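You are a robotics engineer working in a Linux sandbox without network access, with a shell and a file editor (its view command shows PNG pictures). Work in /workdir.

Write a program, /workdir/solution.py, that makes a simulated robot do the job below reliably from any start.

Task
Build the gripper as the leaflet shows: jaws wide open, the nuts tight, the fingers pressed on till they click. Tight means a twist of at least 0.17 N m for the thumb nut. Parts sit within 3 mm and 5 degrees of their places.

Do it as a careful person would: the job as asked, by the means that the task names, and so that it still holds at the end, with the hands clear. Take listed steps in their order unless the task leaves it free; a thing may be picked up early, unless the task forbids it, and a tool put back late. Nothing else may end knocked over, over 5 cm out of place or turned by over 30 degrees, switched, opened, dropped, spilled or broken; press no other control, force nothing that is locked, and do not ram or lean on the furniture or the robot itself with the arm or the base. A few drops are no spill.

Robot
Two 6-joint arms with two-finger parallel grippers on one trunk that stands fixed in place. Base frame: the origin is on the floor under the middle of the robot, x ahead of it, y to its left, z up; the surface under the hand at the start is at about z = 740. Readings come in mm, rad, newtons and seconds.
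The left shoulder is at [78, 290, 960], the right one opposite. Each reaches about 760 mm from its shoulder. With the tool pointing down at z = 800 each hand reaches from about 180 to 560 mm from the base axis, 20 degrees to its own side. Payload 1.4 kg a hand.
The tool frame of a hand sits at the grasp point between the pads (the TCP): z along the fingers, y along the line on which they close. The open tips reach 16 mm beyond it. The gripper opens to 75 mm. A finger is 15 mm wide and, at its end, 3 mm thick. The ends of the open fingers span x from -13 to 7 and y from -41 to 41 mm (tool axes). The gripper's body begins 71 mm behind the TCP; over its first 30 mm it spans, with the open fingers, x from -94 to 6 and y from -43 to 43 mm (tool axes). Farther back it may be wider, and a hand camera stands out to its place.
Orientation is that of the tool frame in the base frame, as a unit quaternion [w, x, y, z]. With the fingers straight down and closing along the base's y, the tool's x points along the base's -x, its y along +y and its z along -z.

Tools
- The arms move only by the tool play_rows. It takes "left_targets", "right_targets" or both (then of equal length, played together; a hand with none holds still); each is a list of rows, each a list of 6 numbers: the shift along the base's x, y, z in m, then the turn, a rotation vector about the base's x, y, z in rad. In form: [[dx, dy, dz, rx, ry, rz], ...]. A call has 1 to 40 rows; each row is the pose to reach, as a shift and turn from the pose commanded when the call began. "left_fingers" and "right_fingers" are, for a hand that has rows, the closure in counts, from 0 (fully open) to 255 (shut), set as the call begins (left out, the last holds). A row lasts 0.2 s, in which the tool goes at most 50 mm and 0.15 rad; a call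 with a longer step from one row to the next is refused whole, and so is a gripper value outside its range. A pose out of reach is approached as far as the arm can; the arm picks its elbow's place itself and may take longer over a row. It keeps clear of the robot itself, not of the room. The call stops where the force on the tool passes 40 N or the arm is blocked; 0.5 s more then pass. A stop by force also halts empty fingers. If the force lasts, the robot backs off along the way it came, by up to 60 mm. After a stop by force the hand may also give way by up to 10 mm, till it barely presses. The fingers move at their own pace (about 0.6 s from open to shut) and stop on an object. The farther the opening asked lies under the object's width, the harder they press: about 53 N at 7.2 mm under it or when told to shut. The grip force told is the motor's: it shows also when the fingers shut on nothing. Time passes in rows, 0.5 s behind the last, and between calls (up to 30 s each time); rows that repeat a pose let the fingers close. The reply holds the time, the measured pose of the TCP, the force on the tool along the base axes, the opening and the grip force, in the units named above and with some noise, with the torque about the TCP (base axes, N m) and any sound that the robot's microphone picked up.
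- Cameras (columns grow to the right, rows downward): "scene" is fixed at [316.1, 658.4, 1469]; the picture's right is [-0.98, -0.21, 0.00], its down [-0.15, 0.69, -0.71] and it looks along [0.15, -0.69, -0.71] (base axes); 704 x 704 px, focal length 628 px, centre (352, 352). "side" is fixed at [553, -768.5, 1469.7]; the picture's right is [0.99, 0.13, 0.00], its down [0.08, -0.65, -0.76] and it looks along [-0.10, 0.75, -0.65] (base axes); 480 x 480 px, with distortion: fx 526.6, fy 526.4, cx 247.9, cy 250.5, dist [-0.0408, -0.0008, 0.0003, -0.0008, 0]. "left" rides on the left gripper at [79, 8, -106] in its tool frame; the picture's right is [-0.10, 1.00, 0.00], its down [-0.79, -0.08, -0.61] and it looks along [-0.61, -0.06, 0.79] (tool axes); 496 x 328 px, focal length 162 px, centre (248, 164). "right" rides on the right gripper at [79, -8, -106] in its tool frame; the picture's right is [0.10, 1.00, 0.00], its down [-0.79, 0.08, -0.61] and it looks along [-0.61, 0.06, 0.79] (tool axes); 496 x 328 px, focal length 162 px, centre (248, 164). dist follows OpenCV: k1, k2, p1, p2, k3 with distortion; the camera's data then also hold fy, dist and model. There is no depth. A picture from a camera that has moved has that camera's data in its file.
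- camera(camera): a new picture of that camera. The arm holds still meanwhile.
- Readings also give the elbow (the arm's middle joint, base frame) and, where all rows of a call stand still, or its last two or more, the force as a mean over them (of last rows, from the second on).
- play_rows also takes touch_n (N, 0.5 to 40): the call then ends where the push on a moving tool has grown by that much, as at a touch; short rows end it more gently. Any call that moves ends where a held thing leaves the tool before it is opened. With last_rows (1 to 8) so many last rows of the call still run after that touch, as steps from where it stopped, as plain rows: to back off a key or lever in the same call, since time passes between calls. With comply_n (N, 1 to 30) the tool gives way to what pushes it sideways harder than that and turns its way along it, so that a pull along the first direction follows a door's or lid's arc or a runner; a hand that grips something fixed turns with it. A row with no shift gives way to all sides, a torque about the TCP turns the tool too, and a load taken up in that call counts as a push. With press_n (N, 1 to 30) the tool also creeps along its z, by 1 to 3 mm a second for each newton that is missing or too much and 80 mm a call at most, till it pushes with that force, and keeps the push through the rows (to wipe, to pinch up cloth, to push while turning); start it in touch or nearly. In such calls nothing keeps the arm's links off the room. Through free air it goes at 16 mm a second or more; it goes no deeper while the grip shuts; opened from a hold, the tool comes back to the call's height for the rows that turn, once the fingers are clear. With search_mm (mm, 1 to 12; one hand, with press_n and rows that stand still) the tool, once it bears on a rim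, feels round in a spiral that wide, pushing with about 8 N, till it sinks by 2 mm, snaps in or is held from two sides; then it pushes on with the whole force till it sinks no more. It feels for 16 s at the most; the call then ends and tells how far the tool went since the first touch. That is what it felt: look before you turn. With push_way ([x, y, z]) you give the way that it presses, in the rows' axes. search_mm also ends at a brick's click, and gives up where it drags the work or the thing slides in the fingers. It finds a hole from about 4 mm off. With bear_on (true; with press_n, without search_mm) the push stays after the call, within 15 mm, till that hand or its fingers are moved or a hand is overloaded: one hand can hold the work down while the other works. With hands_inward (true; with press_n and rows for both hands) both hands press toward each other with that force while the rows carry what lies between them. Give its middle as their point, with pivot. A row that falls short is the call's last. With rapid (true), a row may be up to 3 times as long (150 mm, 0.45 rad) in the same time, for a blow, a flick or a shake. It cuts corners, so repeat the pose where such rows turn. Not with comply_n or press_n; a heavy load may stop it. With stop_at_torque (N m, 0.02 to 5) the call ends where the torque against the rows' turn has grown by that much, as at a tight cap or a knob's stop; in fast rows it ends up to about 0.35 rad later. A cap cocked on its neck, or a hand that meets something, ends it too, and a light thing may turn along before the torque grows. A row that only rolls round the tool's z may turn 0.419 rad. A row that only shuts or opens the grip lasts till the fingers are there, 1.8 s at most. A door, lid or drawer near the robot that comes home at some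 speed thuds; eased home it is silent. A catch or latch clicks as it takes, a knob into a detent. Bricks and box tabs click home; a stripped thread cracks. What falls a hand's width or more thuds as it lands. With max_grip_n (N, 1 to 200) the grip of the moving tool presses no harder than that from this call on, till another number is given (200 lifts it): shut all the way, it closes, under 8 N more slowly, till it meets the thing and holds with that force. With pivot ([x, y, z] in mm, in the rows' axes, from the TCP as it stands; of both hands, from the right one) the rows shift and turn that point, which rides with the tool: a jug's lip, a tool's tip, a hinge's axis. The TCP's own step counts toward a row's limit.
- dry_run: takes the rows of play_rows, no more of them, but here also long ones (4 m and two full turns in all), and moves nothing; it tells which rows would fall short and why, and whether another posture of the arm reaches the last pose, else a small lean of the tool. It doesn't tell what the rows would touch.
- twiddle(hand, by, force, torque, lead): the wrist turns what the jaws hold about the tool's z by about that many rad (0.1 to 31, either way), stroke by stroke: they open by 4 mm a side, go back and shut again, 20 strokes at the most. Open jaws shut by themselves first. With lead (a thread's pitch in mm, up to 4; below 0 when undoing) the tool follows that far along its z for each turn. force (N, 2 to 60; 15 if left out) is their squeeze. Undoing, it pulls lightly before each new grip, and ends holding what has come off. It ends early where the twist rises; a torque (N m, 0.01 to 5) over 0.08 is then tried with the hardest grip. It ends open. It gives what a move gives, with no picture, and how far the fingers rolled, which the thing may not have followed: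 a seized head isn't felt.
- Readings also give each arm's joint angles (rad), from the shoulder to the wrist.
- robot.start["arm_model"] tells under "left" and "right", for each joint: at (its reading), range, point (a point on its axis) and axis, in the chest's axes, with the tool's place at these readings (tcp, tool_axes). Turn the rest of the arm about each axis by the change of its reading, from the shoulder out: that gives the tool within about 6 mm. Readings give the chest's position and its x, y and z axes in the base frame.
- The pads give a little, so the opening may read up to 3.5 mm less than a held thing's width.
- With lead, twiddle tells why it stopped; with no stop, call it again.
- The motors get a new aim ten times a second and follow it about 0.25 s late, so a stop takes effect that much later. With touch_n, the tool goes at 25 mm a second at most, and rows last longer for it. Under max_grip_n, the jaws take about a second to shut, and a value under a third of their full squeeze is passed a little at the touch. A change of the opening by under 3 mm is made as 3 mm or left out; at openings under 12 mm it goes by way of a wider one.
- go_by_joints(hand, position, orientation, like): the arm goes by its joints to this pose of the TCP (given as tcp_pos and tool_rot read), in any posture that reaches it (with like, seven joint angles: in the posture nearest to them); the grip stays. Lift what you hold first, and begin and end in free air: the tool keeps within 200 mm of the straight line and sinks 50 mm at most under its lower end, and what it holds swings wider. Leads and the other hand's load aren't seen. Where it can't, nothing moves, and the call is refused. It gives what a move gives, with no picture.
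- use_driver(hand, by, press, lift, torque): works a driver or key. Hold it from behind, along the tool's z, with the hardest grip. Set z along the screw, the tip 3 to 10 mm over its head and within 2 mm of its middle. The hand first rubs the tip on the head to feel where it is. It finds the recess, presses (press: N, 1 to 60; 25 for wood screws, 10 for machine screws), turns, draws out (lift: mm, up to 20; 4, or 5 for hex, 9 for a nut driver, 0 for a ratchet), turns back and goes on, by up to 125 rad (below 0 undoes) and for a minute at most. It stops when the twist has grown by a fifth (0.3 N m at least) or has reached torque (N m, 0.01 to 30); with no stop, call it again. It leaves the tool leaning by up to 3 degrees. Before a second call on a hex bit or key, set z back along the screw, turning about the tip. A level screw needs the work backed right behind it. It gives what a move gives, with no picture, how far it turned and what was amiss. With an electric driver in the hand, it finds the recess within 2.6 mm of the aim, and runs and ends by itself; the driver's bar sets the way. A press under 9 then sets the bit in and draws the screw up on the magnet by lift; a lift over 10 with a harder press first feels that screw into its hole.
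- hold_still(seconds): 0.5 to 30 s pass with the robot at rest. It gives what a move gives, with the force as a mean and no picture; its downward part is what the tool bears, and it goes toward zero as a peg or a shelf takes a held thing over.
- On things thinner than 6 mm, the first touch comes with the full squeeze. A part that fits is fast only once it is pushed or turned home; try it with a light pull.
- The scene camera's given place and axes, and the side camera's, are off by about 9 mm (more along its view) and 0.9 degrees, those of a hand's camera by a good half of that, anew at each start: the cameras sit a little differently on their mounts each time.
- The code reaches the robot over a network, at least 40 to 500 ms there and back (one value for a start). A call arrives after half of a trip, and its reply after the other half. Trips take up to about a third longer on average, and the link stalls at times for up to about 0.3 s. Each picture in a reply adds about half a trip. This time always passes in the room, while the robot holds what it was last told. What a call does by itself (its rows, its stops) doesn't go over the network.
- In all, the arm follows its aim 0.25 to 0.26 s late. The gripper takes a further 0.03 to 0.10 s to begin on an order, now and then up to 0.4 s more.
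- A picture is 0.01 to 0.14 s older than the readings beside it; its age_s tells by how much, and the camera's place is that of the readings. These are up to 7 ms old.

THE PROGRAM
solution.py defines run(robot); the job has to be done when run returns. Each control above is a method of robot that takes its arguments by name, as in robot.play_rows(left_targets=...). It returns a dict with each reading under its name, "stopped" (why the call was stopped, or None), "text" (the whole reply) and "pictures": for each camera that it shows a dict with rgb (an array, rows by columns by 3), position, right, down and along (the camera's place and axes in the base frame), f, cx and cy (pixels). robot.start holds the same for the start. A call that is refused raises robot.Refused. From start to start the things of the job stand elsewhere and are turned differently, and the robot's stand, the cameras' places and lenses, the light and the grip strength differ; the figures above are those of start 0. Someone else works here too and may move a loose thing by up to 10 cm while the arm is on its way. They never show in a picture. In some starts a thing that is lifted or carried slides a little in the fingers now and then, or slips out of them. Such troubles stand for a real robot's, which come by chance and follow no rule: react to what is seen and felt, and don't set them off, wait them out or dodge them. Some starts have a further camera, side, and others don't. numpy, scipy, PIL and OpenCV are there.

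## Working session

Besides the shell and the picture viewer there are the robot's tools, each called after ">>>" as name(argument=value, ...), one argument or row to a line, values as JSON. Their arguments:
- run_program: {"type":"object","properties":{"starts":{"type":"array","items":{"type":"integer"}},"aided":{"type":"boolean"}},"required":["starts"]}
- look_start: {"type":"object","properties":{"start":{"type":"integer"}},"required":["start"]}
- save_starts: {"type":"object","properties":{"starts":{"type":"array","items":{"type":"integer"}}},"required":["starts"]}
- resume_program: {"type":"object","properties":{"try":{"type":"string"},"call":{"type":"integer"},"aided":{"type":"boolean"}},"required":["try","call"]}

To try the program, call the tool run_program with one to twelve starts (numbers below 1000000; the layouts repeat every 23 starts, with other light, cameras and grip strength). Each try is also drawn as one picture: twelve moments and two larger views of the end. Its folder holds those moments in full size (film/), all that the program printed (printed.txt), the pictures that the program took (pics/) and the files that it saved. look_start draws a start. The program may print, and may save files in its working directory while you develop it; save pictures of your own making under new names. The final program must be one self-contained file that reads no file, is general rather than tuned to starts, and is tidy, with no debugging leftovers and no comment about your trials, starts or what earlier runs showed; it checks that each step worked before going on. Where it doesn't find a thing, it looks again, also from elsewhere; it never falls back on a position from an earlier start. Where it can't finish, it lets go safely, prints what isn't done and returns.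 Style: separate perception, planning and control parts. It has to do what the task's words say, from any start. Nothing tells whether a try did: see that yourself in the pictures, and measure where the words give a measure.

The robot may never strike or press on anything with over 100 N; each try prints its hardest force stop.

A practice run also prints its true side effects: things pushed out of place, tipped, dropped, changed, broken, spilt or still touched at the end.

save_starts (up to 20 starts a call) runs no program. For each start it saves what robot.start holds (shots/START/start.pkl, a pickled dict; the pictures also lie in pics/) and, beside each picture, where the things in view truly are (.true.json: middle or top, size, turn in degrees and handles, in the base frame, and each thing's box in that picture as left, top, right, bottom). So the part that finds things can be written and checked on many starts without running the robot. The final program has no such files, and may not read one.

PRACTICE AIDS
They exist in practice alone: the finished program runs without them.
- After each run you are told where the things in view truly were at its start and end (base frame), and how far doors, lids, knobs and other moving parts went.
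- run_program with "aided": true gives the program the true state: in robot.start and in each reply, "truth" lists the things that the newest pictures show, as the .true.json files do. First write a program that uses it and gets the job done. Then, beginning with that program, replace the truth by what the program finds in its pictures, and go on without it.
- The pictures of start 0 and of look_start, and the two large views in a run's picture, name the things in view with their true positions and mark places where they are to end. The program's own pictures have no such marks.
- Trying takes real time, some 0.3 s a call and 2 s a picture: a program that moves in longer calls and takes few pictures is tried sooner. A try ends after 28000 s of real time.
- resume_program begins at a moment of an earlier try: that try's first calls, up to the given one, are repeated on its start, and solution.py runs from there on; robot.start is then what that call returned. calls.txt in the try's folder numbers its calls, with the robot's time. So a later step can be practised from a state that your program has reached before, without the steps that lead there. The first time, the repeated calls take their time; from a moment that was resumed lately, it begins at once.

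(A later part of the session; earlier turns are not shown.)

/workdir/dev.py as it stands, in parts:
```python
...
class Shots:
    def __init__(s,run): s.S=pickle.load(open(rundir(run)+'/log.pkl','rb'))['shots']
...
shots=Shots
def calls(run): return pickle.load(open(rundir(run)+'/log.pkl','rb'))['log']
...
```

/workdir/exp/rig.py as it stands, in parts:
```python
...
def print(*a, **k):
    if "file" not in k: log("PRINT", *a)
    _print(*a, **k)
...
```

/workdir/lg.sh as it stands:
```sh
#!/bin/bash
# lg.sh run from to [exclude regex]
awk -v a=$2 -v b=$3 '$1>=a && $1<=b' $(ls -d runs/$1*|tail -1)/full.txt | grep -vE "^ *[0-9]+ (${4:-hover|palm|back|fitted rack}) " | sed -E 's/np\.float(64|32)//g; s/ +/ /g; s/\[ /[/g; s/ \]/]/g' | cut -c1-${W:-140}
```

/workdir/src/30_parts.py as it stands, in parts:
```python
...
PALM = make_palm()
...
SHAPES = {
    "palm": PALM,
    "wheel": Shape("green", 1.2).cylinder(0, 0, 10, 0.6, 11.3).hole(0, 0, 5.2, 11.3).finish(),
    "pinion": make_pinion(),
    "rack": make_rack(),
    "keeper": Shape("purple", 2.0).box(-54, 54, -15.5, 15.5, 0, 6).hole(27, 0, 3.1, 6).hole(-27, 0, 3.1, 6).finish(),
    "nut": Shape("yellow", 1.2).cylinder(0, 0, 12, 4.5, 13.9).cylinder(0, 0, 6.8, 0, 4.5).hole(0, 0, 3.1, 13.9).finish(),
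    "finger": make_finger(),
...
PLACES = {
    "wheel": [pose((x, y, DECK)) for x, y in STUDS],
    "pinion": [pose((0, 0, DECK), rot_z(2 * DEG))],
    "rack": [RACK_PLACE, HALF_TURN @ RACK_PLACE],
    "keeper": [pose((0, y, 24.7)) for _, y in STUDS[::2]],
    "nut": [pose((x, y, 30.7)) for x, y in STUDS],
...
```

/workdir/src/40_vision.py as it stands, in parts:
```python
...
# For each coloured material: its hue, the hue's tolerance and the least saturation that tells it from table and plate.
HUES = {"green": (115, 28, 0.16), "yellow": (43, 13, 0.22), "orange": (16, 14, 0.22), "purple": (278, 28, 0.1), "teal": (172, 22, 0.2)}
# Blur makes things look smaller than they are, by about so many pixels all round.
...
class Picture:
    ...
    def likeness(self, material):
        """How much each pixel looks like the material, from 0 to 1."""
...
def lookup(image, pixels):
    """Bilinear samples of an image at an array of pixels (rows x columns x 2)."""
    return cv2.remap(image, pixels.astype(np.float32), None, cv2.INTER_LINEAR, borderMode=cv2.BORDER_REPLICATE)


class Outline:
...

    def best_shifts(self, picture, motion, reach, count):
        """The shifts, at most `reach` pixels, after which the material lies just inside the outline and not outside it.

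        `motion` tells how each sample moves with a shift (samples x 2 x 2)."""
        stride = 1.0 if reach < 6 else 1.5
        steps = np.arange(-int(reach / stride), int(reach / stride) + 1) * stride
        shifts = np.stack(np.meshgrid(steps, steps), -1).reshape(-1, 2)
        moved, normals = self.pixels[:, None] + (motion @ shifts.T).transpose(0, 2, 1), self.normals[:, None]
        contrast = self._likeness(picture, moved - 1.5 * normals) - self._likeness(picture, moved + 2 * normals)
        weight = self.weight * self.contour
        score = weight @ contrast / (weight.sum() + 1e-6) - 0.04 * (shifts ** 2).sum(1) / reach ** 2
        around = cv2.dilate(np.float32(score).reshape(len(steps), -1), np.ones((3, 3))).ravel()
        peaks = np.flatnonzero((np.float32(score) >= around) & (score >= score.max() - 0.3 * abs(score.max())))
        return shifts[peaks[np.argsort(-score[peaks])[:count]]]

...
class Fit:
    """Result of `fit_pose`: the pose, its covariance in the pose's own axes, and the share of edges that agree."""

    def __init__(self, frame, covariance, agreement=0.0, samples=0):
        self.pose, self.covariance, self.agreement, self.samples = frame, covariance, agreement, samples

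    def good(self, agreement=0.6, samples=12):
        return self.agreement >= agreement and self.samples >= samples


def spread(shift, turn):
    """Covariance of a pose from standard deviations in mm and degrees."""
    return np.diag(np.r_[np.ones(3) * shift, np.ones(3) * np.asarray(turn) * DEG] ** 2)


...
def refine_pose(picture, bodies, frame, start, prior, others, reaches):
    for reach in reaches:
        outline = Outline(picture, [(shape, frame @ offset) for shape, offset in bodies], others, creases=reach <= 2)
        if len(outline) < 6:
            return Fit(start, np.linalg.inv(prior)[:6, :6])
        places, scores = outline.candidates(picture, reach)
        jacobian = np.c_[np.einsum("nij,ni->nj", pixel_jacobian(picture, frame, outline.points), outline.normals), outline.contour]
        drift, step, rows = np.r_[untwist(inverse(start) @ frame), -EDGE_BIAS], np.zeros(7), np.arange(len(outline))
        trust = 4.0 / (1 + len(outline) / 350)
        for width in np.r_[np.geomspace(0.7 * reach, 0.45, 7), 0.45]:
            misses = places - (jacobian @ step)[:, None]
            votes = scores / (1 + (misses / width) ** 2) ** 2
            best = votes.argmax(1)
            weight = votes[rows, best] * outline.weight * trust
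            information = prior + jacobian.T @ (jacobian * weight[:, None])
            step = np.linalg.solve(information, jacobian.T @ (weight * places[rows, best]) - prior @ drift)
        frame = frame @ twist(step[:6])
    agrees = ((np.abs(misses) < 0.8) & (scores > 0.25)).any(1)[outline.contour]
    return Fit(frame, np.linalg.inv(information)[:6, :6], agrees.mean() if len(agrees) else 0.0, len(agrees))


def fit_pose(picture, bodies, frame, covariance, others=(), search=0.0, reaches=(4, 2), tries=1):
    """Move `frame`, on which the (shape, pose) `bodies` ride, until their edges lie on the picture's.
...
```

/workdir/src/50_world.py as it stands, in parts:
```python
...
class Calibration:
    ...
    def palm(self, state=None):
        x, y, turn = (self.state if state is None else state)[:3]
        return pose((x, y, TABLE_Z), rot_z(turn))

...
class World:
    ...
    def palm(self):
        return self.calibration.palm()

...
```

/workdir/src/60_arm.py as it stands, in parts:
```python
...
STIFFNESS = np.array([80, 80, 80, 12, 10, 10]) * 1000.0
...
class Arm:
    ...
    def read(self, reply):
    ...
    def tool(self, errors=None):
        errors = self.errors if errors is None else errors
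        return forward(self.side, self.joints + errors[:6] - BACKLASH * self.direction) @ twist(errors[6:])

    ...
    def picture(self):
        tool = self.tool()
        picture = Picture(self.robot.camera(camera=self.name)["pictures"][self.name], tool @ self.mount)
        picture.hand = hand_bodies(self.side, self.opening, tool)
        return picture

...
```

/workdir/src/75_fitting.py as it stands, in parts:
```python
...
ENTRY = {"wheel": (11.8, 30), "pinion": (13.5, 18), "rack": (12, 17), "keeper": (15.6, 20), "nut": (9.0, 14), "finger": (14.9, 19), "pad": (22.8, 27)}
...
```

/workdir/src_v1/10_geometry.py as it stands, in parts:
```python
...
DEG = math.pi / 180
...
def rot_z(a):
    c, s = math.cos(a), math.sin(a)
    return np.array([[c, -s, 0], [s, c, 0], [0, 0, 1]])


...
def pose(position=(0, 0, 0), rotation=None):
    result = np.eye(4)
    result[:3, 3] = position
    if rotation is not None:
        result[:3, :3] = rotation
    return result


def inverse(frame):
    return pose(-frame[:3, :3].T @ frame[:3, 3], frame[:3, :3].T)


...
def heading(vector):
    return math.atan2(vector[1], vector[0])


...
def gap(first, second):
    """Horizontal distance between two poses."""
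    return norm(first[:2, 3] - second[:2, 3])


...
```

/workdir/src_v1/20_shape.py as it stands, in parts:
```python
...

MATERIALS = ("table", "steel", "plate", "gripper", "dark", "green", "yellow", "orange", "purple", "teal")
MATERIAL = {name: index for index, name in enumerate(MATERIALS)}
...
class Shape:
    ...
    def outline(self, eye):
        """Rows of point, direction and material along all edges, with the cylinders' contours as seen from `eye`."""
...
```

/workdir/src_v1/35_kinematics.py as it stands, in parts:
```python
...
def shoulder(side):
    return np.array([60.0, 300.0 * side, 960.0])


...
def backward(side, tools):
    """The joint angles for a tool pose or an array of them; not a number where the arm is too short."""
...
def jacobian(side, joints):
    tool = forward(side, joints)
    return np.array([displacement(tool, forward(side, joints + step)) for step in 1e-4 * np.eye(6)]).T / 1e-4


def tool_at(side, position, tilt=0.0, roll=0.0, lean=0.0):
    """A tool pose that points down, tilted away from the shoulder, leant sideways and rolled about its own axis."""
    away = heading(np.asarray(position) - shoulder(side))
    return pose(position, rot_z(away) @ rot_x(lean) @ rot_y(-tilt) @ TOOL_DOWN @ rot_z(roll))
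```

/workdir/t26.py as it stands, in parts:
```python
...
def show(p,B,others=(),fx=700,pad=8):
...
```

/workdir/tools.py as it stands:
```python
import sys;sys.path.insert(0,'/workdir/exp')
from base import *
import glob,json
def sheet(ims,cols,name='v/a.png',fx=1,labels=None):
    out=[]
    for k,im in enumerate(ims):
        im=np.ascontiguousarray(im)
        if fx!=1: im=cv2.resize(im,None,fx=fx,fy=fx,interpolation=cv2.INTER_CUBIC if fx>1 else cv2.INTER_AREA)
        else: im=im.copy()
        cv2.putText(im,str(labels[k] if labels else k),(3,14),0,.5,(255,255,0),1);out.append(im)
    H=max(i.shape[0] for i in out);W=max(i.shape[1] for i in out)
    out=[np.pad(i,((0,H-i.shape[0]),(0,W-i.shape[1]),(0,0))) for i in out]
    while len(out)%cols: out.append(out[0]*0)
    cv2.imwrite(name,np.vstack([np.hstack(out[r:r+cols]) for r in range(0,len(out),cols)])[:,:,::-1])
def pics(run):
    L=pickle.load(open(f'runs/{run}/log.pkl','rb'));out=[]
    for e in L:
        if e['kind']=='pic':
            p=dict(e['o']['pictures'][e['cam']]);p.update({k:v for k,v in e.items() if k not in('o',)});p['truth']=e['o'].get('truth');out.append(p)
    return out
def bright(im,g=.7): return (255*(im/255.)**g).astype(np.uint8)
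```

```bash
cd /workdir && cat > t39.py <<'E'
from dev import *
np.set_printoptions(precision=1)
for r in ('018_start22','018_start3','018_start0','018_start7'):
  S=shots(r);print(r);C={c['n']:c for c in calls(r)}
  for i,s in enumerate(S.S):
    if s['tag']!='both' or s['bodies'][-1][0] not in('nut','keeper'): continue
    k,f=s['bodies'][-1];side,op,tool=s['hand'];rel=inverse(s['seen'])@f
    pl=min(PLACES[k],key=lambda p:gap(p,rel));m=s['seen'][:3,:3]@(rel-pl)[:3,3]
    h='left' if side>0 else 'right';o=C[s['n']-1]['o'];R=rot_z(heading(tool[:3,3]-shoulder(side)))
    print('  ' if m[2]<ENTRY[k][0]+3 else '\n',i,k[0],R.T@m,'F',R.T@o[h+'_ft_force'],end='')
  print()
E
python3 t39.py
```

```text
018_start22

 55 k [-0.7 -1.2 25.8] F [-1.  -0.3 -0.2]
 58 k [-1.1  1.3 26.5] F [-0.3  0.2  0.4]
 61 n [ 1.   0.5 18.4] F [ 0.8 -0.8  0.5]   62 n [-2.5 -1.4  9.7] F [-2.6  0.9  8.3]   63 n [-1.  -0.2  6.9] F [-1.5 -0.4  6. ]
 70 n [ 0.6  1.7 19.1] F [-0.4  0.5  0.4]   71 n [-0.2  0.   5.9] F [-0.4 -0.7  5.4]
 78 n [ 0.7  2.5 20.5] F [ 0.1 -0.6  1. ]   79 n [-0.2 -0.1  5.5] F [-1.3  0.2  5.8]
 86 n [ 0.2 -0.7 20.4] F [ 0.5 -0.8  1. ]   87 n [0.3 0.8 5.1] F [0.4 0.3 4. ]
018_start3

 41 k [ 2.9 -1.3 26.2] F [ 0.3 -0.9  0. ]
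 46 k [ 1.5 -0.7 26.7] F [0.7 0.2 0.5]   47 k [-2.9 -2.2 14.1] F [ 2.  -0.2  9.9]   48 k [ 0.7 -1.2 15.4] F [0.9 1.1 6.6]   49 k [-0.1 -1.3 14.9] F [2.1 0.2 8.9]   50 k [-1.4  0.4 15. ] F [0.5 0.8 7.3]
 56 n [-0.1 -0.  18.3] F [-0.6 -0.2  0.5]   57 n [-2.   0.6  9.1] F [-0.6 -0.   6.2]   58 n [-0.2  3.2  3.1] F [-0.9  0.3  6.2]
 67 n [ 0.3  0.8 19.1] F [-0.3 -0.3  0.6]   68 n [-1.6 -0.4  8.7] F [-0.8  0.4  5.5]   69 n [-1.5  1.3  8.7] F [-0.4  0.7  6.8]   70 n [-1.5  0.8  8.8] F [-1.4 -0.5  5.6]   71 n [-2.   0.1  8.7] F [-0.9  1.2  7.5]   72 n [-2.5  0.6  8.7] F [-1.5  0.7  6.2]   73 n [-1.5 -0.6  8.8] F [-0.7  0.5  6.2]
 76 n [-0.8  0.7 19.1] F [ 0.1 -0.7  0.7]   77 n [ 0.2 -0.1  5.9] F [1.1 0.3 5.5]
 90 n [-1.3  2.5 18.3] F [0.4 0.  0.7]   91 n [-0.5  0.6  5.6] F [-1.2  0.9  5.8]
 101 n [-0.2  0.3 18.2] F [0.1 0.1 0.3]   102 n [-2.  -0.4  8.5] F [-1.4  0.2  6.3]   103 n [-2.5  1.3  8.4] F [-1.1  0.7  6.7]   104 n [-2.6 -0.   8.4] F [-1.9  0.1  6.8]   105 n [-3.  -0.5  8.5] F [-1.1  1.1  6.9]   106 n [-2.6  0.   8.5] F [-1.6  0.5  6.5]   107 n [-2.1 -1.2  8.6] F [-1.7  1.1  6.6]
018_start0

 77 k [-1.9 -0.  23.1] F [ 0.7 -0.7  1.3]   78 k [-2.3  0.2 16. ] F [-1.1 -1.7  6.1]
 81 k [ 1.8  0.1 25.8] F [ 0.1 -0.3  0.5]
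 84 n [-0.3  1.5 17. ] F [-0.7  0.3  0.5]   85 n [ 0.  -0.1  5.6] F [ 0.3 -0.4  5.8]
 92 n [-1.4  0.4 16.6] F [0.5 0.5 1.2]   93 n [-1.3 -1.3  8.3] F [-0.8 -0.1  5.6]   94 n [-0.5  0.2  5.1] F [-2.1  0.3  7.4]
 101 n [-0.6  0.  18.6] F [-1.1 -0.8 -0.2]   102 n [0.5 0.1 6. ] F [ 0.3 -0.3  5.8]
 114 n [ 1.3  1.6 18.3] F [-0.1 -0.3  0.7]   115 n [-0.3  2.2  9.5] F [-1.4  1.3  7.1]   116 n [-0.1 -0.3  6. ] F [1.  0.2 5.8]
018_start7

 56 k [ 4.3 -5.9 26.8] F [ 0.6 -0.5  0.6]
 59 k [ 1.2 -1.4 26.2] F [ 0.6 -1.1  1.4]
 67 n [ 0.8  0.5 20.1] F [-0.2 -0.4  0.3]   68 n [-1.   0.6  9.2] F [-1.6  0.9  6.4]   69 n [-1.5 -0.   9.2] F [-2.1  0.5  6.4]   70 n [ 0.2 -1.1  9.2] F [-0.2  1.4  5.4]   71 n [-0.9  1.5  9.2] F [-0.8  0.2  5.8]   72 n [-0.2  0.7  9.2] F [-1.7 -0.1  5.3]   73 n [-1.4 -0.7  9.2] F [-1.5  0.3  5.2]
 76 n [-1.  0. 19.] F [-0.5 -0.7  1.9]   77 n [-0.8  0.7  9.4] F [-0.7  0.5  6.7]   78 n [-2.2 -0.1  9.4] F [-1.1  0.2  7.3]   79 n [ 0.  -0.1  9.5] F [-0.7  1.5  7.6]   80 n [-1.9  0.6  9.4] F [-0.9  0.4  6.4]   81 n [-1.6  1.5  9.5] F [-1.3  1.4  6.1]   82 n [-2.2 -0.4  9.5] F [-1.5 -0.3  5.5]   85 n [-0.5  2.6 11.7] F [ 0.1 -0.3  0.4]
```

```bash
cd /workdir && cat > t40.py <<'E'
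from dev import *
np.set_printoptions(precision=1)
for p,t in (((399,264,755),45),((399,264,755),-45),((440,295,755),35),((440,295,755),-35),((440,295,755),0),((345,0,775),0),((345,0,775),30),((345,0,775),-30),((620,100,755),25),((690,76,755),45),((250,300,755),0)):
    q=backward(1,tool_at(1,p,t*DEG))
    if np.isnan(q).any(): continue
    J=jacobian(1,q)[:3];C=J@np.diag(1/STIFFNESS)@J.T;K=np.linalg.inv(C)
    print(p,t,'q',q,'Kz',K[:,2],'1/Czz %.2f'%(1/C[2,2]))
C=calls('018_start0')
for c in C[626:642]:
    if 'time_s' in c['o']: print(c['n'],c['o']['time_s'],c['o']['left_tcp_pos'],c['o']['left_ft_force'],c['o']['left_joint angles'],len(c['kw'].get('left_targets',[])),(c['o']['stopped'] or '')[:20])
E
python3 t40.py;  ./lg.sh 018_start0 1696 1750 "palm|back|fitted|pic|stroke"
```

```text
(399, 264, 755) 45 q [-0.1  0.4  2.7 -0.7 -0.   0. ] Kz [-1.3  0.1  1.9] 1/Czz 0.29
(440, 295, 755) 35 q [-0.   0.5  2.3 -0.3  0.  -0. ] Kz [-0.7  0.   1.3] 1/Czz 0.32
(440, 295, 755) 0 q [-0.   0.8  1.6  0.7  0.   0. ] Kz [-0.1  0.   0.5] 1/Czz 0.47
(345, 0, 775) 0 q [-0.8  0.9  1.3  0.9  0.   0. ] Kz [-0.   0.   0.4] 1/Czz 0.40
(345, 0, 775) 30 q [-0.8  0.5  2.1  0.  -0.   0. ] Kz [-0.3  0.3  0.8] 1/Czz 0.30
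(620, 100, 755) 25 q [-0.3  1.4  0.4  0.9  0.   0. ] Kz [-0.2  0.1  0.3] 1/Czz 0.18
(690, 76, 755) 45 q [-0.3  1.4  0.6  0.4  0.   0. ] Kz [-0.4  0.1  0.3] 1/Czz 0.11
(250, 300, 755) 0 q [0.  0.3 2.5 0.3 0.  0. ] Kz [-0.  -0.   1.6] 1/Czz 1.62
627 1710.4 [361.4, 309.1, 802.5] [0.2, 0.1, 1.6] [-0.264, 0.157, 0.0, 2.59, -0.103, 0.958, -0.81] 26 
629 1713.6 [357.0, 313.3, 752.6] [-1.3, -0.9, 1.7] [-0.284, 0.389, 0.0, 2.634, -0.368, 0.951, -0.824] 11 stopped in row 11 (l
630 1714.9 [354.5, 310.2, 753.2] [-2.7, -0.9, 3.7] [-0.284, 0.386, 0.0, 2.635, -0.354, 0.937, -0.82] 3 
631 1716.2 [360.7, 312.5, 811.1] [-0.3, -0.9, -0.8] [-0.284, 0.12, 0.0, 2.594, -0.082, 0.937, -0.82] 3 
632 1717.1 [356.0, 311.2, 809.2] [-0.4, 0.5, 0.2] [-0.284, 0.12, 0.0, 2.594, -0.058, 0.937, -0.82] 0 
633 1721.6 [169.3, 523.1, 954.3] [0.9, -0.4, -1.3] [-1.115, 0.072, 0.0, 1.85, 1.208, 1.56, -0.042] 19 
635 1729.3 [362.0, 312.2, 804.2] [0.3, -0.6, 1.0] [-0.272, 0.152, 0.0, 2.585, -0.094, 0.956, -0.815] 27 
637 1732.6 [356.4, 312.3, 751.8] [-11.6, 3.5, 19.9] [-0.302, 0.403, 0.0, 2.641, -0.389, 0.911, -0.833] 11 
638 1735.7 [355.6, 312.8, 752.2] [-10.6, 3.9, 18.6] [-0.298, 0.398, 0.0, 2.642, -0.389, 0.92, -0.831] 12 
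639 1738.8 [355.5, 313.5, 751.8] [-7.7, 3.2, 14.9] [-0.304, 0.4, 0.0, 2.648, -0.398, 0.915, -0.836] 12 
640 1741.9 [355.8, 311.6, 752.1] [-7.8, 2.3, 14.8] [-0.298, 0.4, 0.0, 2.644, -0.393, 0.915, -0.829] 12 
641 1742.8 [358.3, 313.2, 752.2] [-1.8, 0.3, 2.6] [-0.3, 0.405, 0.0, 2.644, -0.41, 0.916, -0.831] 3 stopped in row 2 (le
642 1744.1 [355.9, 311.1, 752.7] [-3.0, -1.1, 4.2] [-0.302, 0.401, 0.0, 2.646, -0.4, 0.902, -0.827] 3 
1696 -- checkpoint 624 ['finger'] cpu 80
1696 == finger left 8.57 tilt [45, 45] 16 [399.3 263.8 750.] [425. 305. 740.]
1710 hover [-1.5 0.6 -3.6 0.1 0.9 0.2]
1710 missed rack [608.6 225.4 752.] 0.38 295 ((0.8403041825095057), (0.0))
1710 part finger 0.95 162 [-1.3 5.7 -2.4 0.2 0.1 0.6]
1714 STOP 629 play_rows stopped in row 11 (left hand): the force on the tool passed its limit at 40 N (the readings are from after the
1714 PRINT Trouble with the finger: stopped in row 11 (left hand): the force on the tool passed its limit at 40 N (the readings are from aft
1714 -- checkpoint 629 ['finger'] cpu 80
1722 missed rack [608.6 225.4 752.] 0.0 230 ((1.0), (0.0))
1722 missed pad [547.4 -615.9 753.8] 0.16 99 ((1.0), (0.0010260257))
1722 inventory {'wheel': 0, 'pinion': 0, 'rack': 1, 'keeper': 0, 'nut': 0, 'finger': 2, 'pad': 3}
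1722 -- checkpoint 634 ['finger'] cpu 81
1722 == finger left 8.58 tilt [45, 45] 16 [399.5 266.8 750.] [395. 170. 740.]
1729 hover [-0.6 1.1 -2. 0.2 0.8 -0.1]
1729 missed rack [608.6 225.4 752.] 0.34 302 ((0.8875968992248062), (0.0))
1729 part finger 0.95 166 [-2.2 3.2 -2.2 0.2 0. -0.3]
1733 landed 0.13 [2.7 -4.8 -0.1] [-11.6 3.5 19.9]
1736 landed 0.41 [2.7 -5. -0.1] [-10.6 3.9 18.6]
1739 landed -0.39 [3.7 -4.4 -1.1] [-7.7 3.2 14.9]
1742 landed 0.29 [2.2 -5.8 0.3] [-7.8 2.3 14.8]
1743 STOP 641 play_rows stopped in row 2 (left hand): the force on the tool passed its limit at 40 N (the readings are from after the 
1743 closed 21.1 16
1743 PRINT Trouble with the finger: the jaws did not shut on the finger as they should
1743 -- checkpoint 641 ['finger'] cpu 82
```

```bash
cd /workdir && ./lg.sh 018_start22 1520 1770 "palm|back|pic|stroke|hover|load|landed|closed|part|slid.|--" | cut -c1-130; for r in 0 3 7 22; do grep -E "^ *[0-9]+ fitted " runs/018_start$r/full.txt | sed -E 's/np\.float(64|32)//g' | awk '{k=$3; a[k]=a[k] " " $4 "/" $7} END{for(k in a) if (k!="rack") print k, a[k]}' | cut -c1-250; done
```

```text
1522 fitted rack 0.56 103 0.66 0.97 [-0.6 0.29 0.01 -0.04 -0.08 -0.06]
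1525 peck [-0. 0.6 4.7 0.3 0.1 0.] [-0.4 -0.1 1.1]
1527 lowered 6 [-1.2 -0.2 -0.5 -0.1 0.1 0.1] [-1.4 -0.1 9.3]
1528 press 12 [-1.6 -0.6 -0.8 -0.3 0.2 0.] [0.2 -0.9 10.1] 
1530 press 16 [-3.1 -1.3 -1.4 -0.4 0.4 -0.1] [-0.4 0.3 11.6] 
1531 press 20 [-2.6 -0.6 -1.4 -0.3 0.5 0.1] [-0.8 0.1 11.9] 
1532 press 24 [-3. -1.1 -2.2 -0.4 0.5 0.] [0.4 -0.9 15.] 
1534 call 563 play_rows {'heard': 'snap'}
1534 press 28 [-3.5 -0.9 -3.5 -0.4 0.6 0.1] [-0.1 -0.5 18.6] snap
1540 fitted rack 0.58 122 0.66 0.98 [0.24 -0.26 0.04 0.04 -0.04 -0.08]
1540 fitted rack 0.83 202 0.65 0.9 [0.41 0.1 -0. -0.01 0.03 0.01]
1540 fitted finger 0.88 144 1.0 0.99 [0.6 0.4 0.7 0.2 -1.2 -0.7]
1540 == finger left 23.39 tilt [35, 35] 42 [577.1 37.5 750.] [434.7 275. 750.]
1575 put [0.1 -0.6 -5.2 -0.3 -0.1 0.2] [-0.3 -0.1 1.7]
1577 == finger left 8.42 tilt [35, 55] 16 [434.8 274.4 750.] [395. -175. 740.]
1604 put [2.5 -5.2 0.6 -1.2 -0.8 -0.] [-0.4 0.4 2.7]
1607 == finger right 0.18 tilt [5, 5] 20 [397.5 -180.2 740.] [399.9 17. 772.]
1630 fitted rack 0.84 100 0.59 0.94 [-0.33 -0.11 0.05 0.02 -0.07 -0.07]
1634 peck [0. 0.3 4.5 0. 0.1 0.1] [-0.3 -0.2 0.4]
1635 lowered 6 [-0.3 -0.32 0.67 -0.08 0.1 0.13] [0.3 0.8 10.4]
1636 call 605 play_rows {'heard': 'snap'}
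1636 press 12 [-1.4 -0. -1.5 0. 0.3 0.2] [1.2 0.8 14.5] snap
1642 fitted rack 0.86 154 0.5 0.97 [0.28 -0.49 0.04 0.05 0.06 0.09]
1642 fitted rack 0.82 120 0.62 0.96 [0.48 -0.17 0.04 0.04 -0.04 0.]
1642 fitted finger 0.99 134 1.0 1.0 [-0.4 0. 1.1 0.1 -0.3 0.1]
1642 == pad left 0.04 tilt [0, 0] 20 [405.3 229.4 740.] [289.2 4.4 810.1]
1665 fitted finger 0.85 94 0.78 0.99 [0.43 0.15 0.11 0.39 -0.19 -0.12]
1668 peck [0.7 -1.1 19.3 -0.1 -0.1 0.1] [-0.5 -1.7 3.4]
1668 fitted finger 0.66 77 0.55 0.99 [0.4 0.66 -0.25 -0.7 -0.41 0.06]
1668 seen [0.7 0. 20.1 -0.3 -0.6 0.]
1671 peck [0.5 -1.3 22.1 -0.2 0.1 -0.1] [0.7 0.1 7.1]
1671 fitted finger 0.81 79 0.55 0.97 [-0.2 -0. 0.04 -0.09 0.06 -0.02]
1671 seen [0.1 -1.1 22.2 -0.4 0. -0.1]
1675 peck [-1.9 0. 21.9 -0.2 -0.2 0.2] [0.8 -1. 8.3]
1675 fitted finger 0.89 108 0.57 1.0 [-0.1 0.3 -0.1 -0.4 -1.3 0.]
1675 seen [-2.4 0.5 21.8 -0.3 -1.2 0.1]
1678 peck [1.1 -1.9 21.9 -0. -0.1 -0.1] [-0.4 0.1 7.5]
1678 fitted finger 0.8 75 0.53 0.99 [0.16 -0.14 0.17 -0.08 0.45 -0.03]
1678 seen [1.7 -2. 21.7 0.1 0.2 0.1]
1682 peck [0.2 -2.1 21.8 -0.1 -0.3 -0.] [-0.3 0.4 6.1]
1682 fitted finger 0.77 74 0.51 0.99 [-0.14 -0.48 0.24 0.5 0.64 0.19]
1682 seen [0.4 -2.6 21.6 0.6 0.3 -0.3]
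1685 peck [0.5 0.4 19.6 -0.1 -0.3 0.1] [-0.3 -0.1 4.4]
1685 fitted finger 0.65 77 0.55 0.99 [0.14 0.23 -0.06 -0.07 0.11 0.02]
1685 seen [0.8 1.1 19.2 0.1 -0.1 0.2]
1687 lowered 6 [-2.2 -0.8 7.9 0.1 0.2 0.1] [-1.1 -0.5 9.6]
1689 press 12 [-3. -1.1 4.9 -0.1 0.2 0.2] [0.2 -1.3 16.7] 
1690 press 16 [-3.9 -1.4 2.6 -0.2 0.5 0.1] [0.2 -0.6 18.7] 
1692 press 20 [-3.8 -0.9 -0.1 -0. 0.8 0.2] [-1.4 -0.1 22.6] 
1693 press 24 [-3.8 -2.3 -0.9 -0.8 0.3 0.2] [1.5 -1.4 19.5] 
1695 press 28 [-5.5 -2. -4.7 0.2 1.4 0.2] [0.1 -0.3 25.3] 
1701 fitted rack 0.57 142 0.67 0.97 [0.02 -0.01 0.01 -0. -0.01 0.01]
1701 fitted rack 0.81 171 0.49 0.88 [-0.31 0.12 0.03 -0.01 0.02 -0.01]
1701 fitted pad 0.85 87 1.0 0.97 [-0.2 -1.6 0.3 -1. 0.2 -0.]
1701 == pad left 0.47 tilt [10, 10] 20 [503. 33.3 740.] [400.6 4.8 810.2]
1719 fitted finger 0.92 149 1.0 0.99 [-0.05 -0.71 0.08 0.07 0.4 -0.82]
1722 peck [0.2 3.1 19.1 0.7 0.1 0.1] [-0.5 -1.8 4.7]
1722 fitted finger 0.83 122 0.85 0.99 [-0.07 0.24 0.59 -0.81 0.18 -0.26]
1722 seen [-0.1 2.5 19.3 1.5 -0.3 0.4]
1724 lowered 6 [-3.5 -1.9 -3.1 -1.2 1.1 0.9] [-1.8 -0.6 7.8]
1726 press 12 [-4.8 -2.6 -3.7 -1.2 1.3 0.8] [0.2 -0.9 9.2] 
1727 press 16 [-5. -1.8 -3.6 -1.3 1.6 0.9] [-0.6 -0.8 9.6] 
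1729 press 20 [-5.7 -2.8 -5.5 -1.3 1.7 0.8] [-0.3 -0.7 15.8] 
1730 press 24 [-6.7 -1.9 -5.5 -1.2 1.9 0.9] [1.4 -3. 17.5] 
1732 press 28 [-6.8 -2.3 -6.8 -1.2 1.8 0.8] [-0.3 -2. 20.1] 
1738 fitted rack 0.62 116 0.66 0.95 [1.1 -0.1 0. 0. 0. 0.]
1738 fitted rack 0.77 146 0.41 0.87 [3.6 -0.2 -0. 0. 0. -0.]
1738 fitted pad 0.92 99 1.0 0.95 [0.1 0.2 -0.9 -1. 0.5 0.5]
1742 fitted finger 0.97 95 0.59 0.98 [-0.73 -0.67 -0.17 0.24 0.27 0.21]
1756 fitted rack 0.65 125 0.61 0.91 [1.2 -0.2 0. 0. 0. 0.]
1756 fitted rack 0.76 131 0.38 0.89 [0.21 -0.09 0.01 0.01 -0.02 0.06]
1756 fitted finger 0.95 111 0.6 0.96 [-1.2 -1.3 0.3 0.8 1.9 0.5]
1763 PRINT The gripper is built.
pinion  0.92/1.0 0.91/0.99
nut  0.82/0.76 1.0/0.68 0.97/0.7 0.99/0.69 0.99/0.73 0.96/0.75 0.76/0.85 0.72/0.85 0.72/0.86 0.96/0.8 0.81/0.66 0.77/0.82 0.8/0.82 0.75/0.83 0.97/0.76 0.99/0.76 0.82/0.86 0.79/0.87 0.79/0.87 0.92/0.78
wheel  0.96/0.98 0.96/0.98 0.92/0.97 0.95/0.98
keeper  0.93/0.99 0.87/0.99
pinion  0.81/1.0 0.82/0.99
nut  0.86/0.82 0.83/0.71 0.77/0.76 0.76/0.7 0.64/0.79 0.87/0.79 0.94/0.65 0.84/0.67 0.96/0.65 0.94/0.75 0.8/0.8 0.97/0.73 0.85/0.76 0.91/0.76 0.96/0.77
wheel  0.91/0.96 0.92/0.94 0.86/0.96 0.87/0.94
keeper  0.9/1.0 0.9/0.99
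pinion  0.83/1.0 0.94/1.0 0.9/1.0 0.91/1.0 0.91/1.0 0.89/1.0 0.93/1.0 0.88/1.0 0.84/0.98
nut  0.58/0.65 0.59/0.6 0.63/0.55 0.67/0.6 0.61/0.56 0.58/0.59 0.68/0.54 0.67/0.57 0.5/0.57
wheel  0.95/0.99 0.91/0.99 0.92/0.98 0.84/0.96
keeper  0.97/0.99 0.93/0.99
finger  0.88/0.99 0.99/1.0 0.85/0.99 0.66/0.99 0.81/0.97 0.89/1.0 0.8/0.99 0.77/0.99 0.65/0.99 0.92/0.99 0.83/0.99 0.97/0.98 0.95/0.96
pinion  0.96/1.0 0.84/1.0
pad  0.85/0.97 0.92/0.95
nut  0.97/0.78 0.91/0.86 0.85/0.86 0.89/0.86 0.98/0.81 0.94/0.79 0.99/0.74 1.0/0.74 1.0/0.73 0.95/0.75 0.97/0.8 0.89/0.84 0.81/0.87 0.83/0.83 0.97/0.81 0.79/0.78 1.0/0.72 1.0/0.7 0.99/0.76 0.93/0.74
wheel  0.98/0.98 0.93/0.97 0.95/0.99 0.96/0.99
keeper  0.97/0.99 0.92/0.99
```

```bash
cd /workdir && cp -r src src_v2 && python3 - <<'E'
import re
def sub(f,a,b,n=1):
    s=open(f).read();assert s.count(a)>=1,(f,a);open(f,'w').write(s.replace(a,b) if n==0 else s.replace(a,b,n))
sub('src/20_shape.py','"green", "yellow", "orange"','"green", "yellow", "brass", "orange"')
sub('src/30_parts.py','"nut": Shape("yellow", 1.2)','"nut": Shape("brass", 1.2)')
sub('src/40_vision.py','''HUES = {"green": (115, 28, 0.16), "yellow": (43, 13, 0.22), "orange": (16, 14, 0.22), "purple": (278, 28, 0.1), "teal": (172, 22, 0.2)}''',
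'''HUES = {"green": (115, 28, 0.16), "yellow": (43, 13, 0.22), "brass": (30, 26, 0.22), "orange": (16, 14, 0.22),
        "purple": (278, 28, 0.1), "teal": (172, 22, 0.2)}''')
sub('src/40_vision.py','''    def __init__(self, frame, covariance, agreement=0.0, samples=0):
        self.pose, self.covariance, self.agreement, self.samples = frame, covariance, agreement, samples
''','''    def __init__(self, frame, covariance, agreement=0.0, samples=0, detail=0.0):
        self.pose, self.covariance, self.agreement, self.samples, self.detail = frame, covariance, agreement, samples, detail
''')
sub('src/40_vision.py','''    """Result of `fit_pose`: the pose, its covariance in the pose's own axes, and the share of edges that agree."""''',
'''    """Result of `fit_pose`: the pose, its covariance in its own axes, and the shares of the contour and of the creases that agree."""''')
sub('src/40_vision.py','''    agrees = ((np.abs(misses) < 0.8) & (scores > 0.25)).any(1)[outline.contour]
    return Fit(frame, np.linalg.inv(information)[:6, :6], agrees.mean() if len(agrees) else 0.0, len(agrees))
''','''    agrees, contour = ((np.abs(misses) < 0.8) & (scores > 0.25)).any(1), outline.contour
    counts = np.where(agrees, 1, 1 - 0.7 * outline.shade(picture))
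    agreement, detail = (agrees[rows].sum() / (counts[rows].sum() + 1e-6) for rows in (contour, ~contour))
    return Fit(frame, np.linalg.inv(information)[:6, :6], agreement, contour.sum(), detail)
''')
sub('src/40_vision.py','''    def best_shifts(self''','''    def shade(self, picture):
        """For each sample: how dark it is on both sides, so that an edge might not show."""
        return lookup(picture.likeness("dark"), self.pixels[:, None] + np.array([-1.5, 1.5])[:, None] * self.normals[:, None]).min(1)

    def best_shifts(self''')
E
cat > t41.py <<'E'
from dev import *
rng=np.random.default_rng(0)
for r in ('018_start3','018_start7','018_start22','018_start0'):
  S=shots(r);out=[];bad=[]
  for i in range(45,len(S),3):
    if S.S[i]['tag'] not in('both','verify','screw','nopalm'): continue
    s=S[i];p=s['pic'];B=s['B'];palm=B[0][1]
    near=[(sh,f) for sh,f in B if gap(f,palm)<80]
    FI=(PALM,SHAPES['wheel'],SHAPES['keeper'])
    firm=[(sh,inverse(palm)@f) for sh,f in near if sh in FI]
    rest=[(sh,f) for sh,f in near if sh not in FI]
    fit=fit_pose(p,firm,palm,spread(3,1),rest,search=10,reaches=(5,3,2),tries=2);out.append(fit.agreement)
    for k in range(2):
        a=rng.uniform(0,6.3);D=pose(rot_z(a)[:,0]*rng.uniform(14,30),rot_z(rng.normal()*.1))
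        f2=fit_pose(p,firm,palm@D,spread(3,1),[(sh,palm@D@inverse(palm)@f) for sh,f in rest],search=10,reaches=(5,3,2),tries=2)
        if gap(f2.pose,fit.pose)>2.5: bad.append(f2.agreement)
  print(r,np.sort(out),'\n   wrong',np.sort(bad)[::-1][:12])
E
time python3 t41.py
```

```text
018_start3 [0.587 0.593 0.637 0.642 0.721 0.754 0.769 0.775 0.775 0.775 0.818 0.82  0.83  0.832 0.839 0.859] 
   wrong [0.504 0.491 0.456 0.447 0.414 0.393 0.385 0.38  0.355 0.349 0.329 0.297]
018_start7 [0.754 0.756 0.763 0.807 0.869 0.877 0.893 0.896 0.909 0.934 0.934 0.941] 
   wrong [0.594 0.58  0.527 0.48  0.446 0.406 0.378 0.302 0.276 0.272 0.26  0.256]
018_start22 [0.767 0.767 0.785 0.82  0.83  0.837 0.843 0.845 0.857 0.867 0.892 0.901 0.905 0.93  0.961] 
   wrong [0.542 0.491 0.455 0.453 0.437 0.436 0.422 0.399 0.321 0.303 0.297 0.261]
018_start0 [0.732 0.78  0.78  0.796 0.813 0.835 0.836 0.836 0.846 0.847 0.887 0.888 0.89  0.898 0.904 0.953 0.962] 
   wrong [0.706 0.528 0.501 0.493 0.486 0.451 0.423 0.4   0.392 0.374 0.335 0.315]
real	0m54.729s
user	1m35.957s
sys	0m1.093s
```

```bash
cd /workdir; ls; wc -l src/*
```

```text
build.py
dev.py
exp
fake.py
leaf.py
lg.sh
models0.py
pics
refit.py
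runs
shots
show.py
solution.py
src
src_v1
src_v2
start0
t1.py
t10.py
t11.py
t12.py
t13.py
t14.py
t15.py
t16.py
t17.py
t18.py
t19.py
t2.py
t20.py
t21.py
t22.py
t23.py
t24.py
t25.py
t26.py
t27.py
t28.py
t29.py
t3.py
t30.py
t31.py
t32.py
t33.py
t34.py
t35.py
t36.py
t37.py
t38.py
t39.py
t4.py
t40.py
t41.py
t5.py
t6.py
t7.py
t8.py
t9.py
tm.py
tools.py
truth.py
v
    96 src/10_geometry.py
   139 src/20_shape.py
   128 src/30_parts.py
    66 src/35_kinematics.py
   239 src/40_vision.py
   132 src/45_detect.py
   214 src/50_world.py
   293 src/55_plan.py
   156 src/60_arm.py
   231 src/70_skills.py
   204 src/75_fitting.py
   194 src/80_job.py
  2092 total
```

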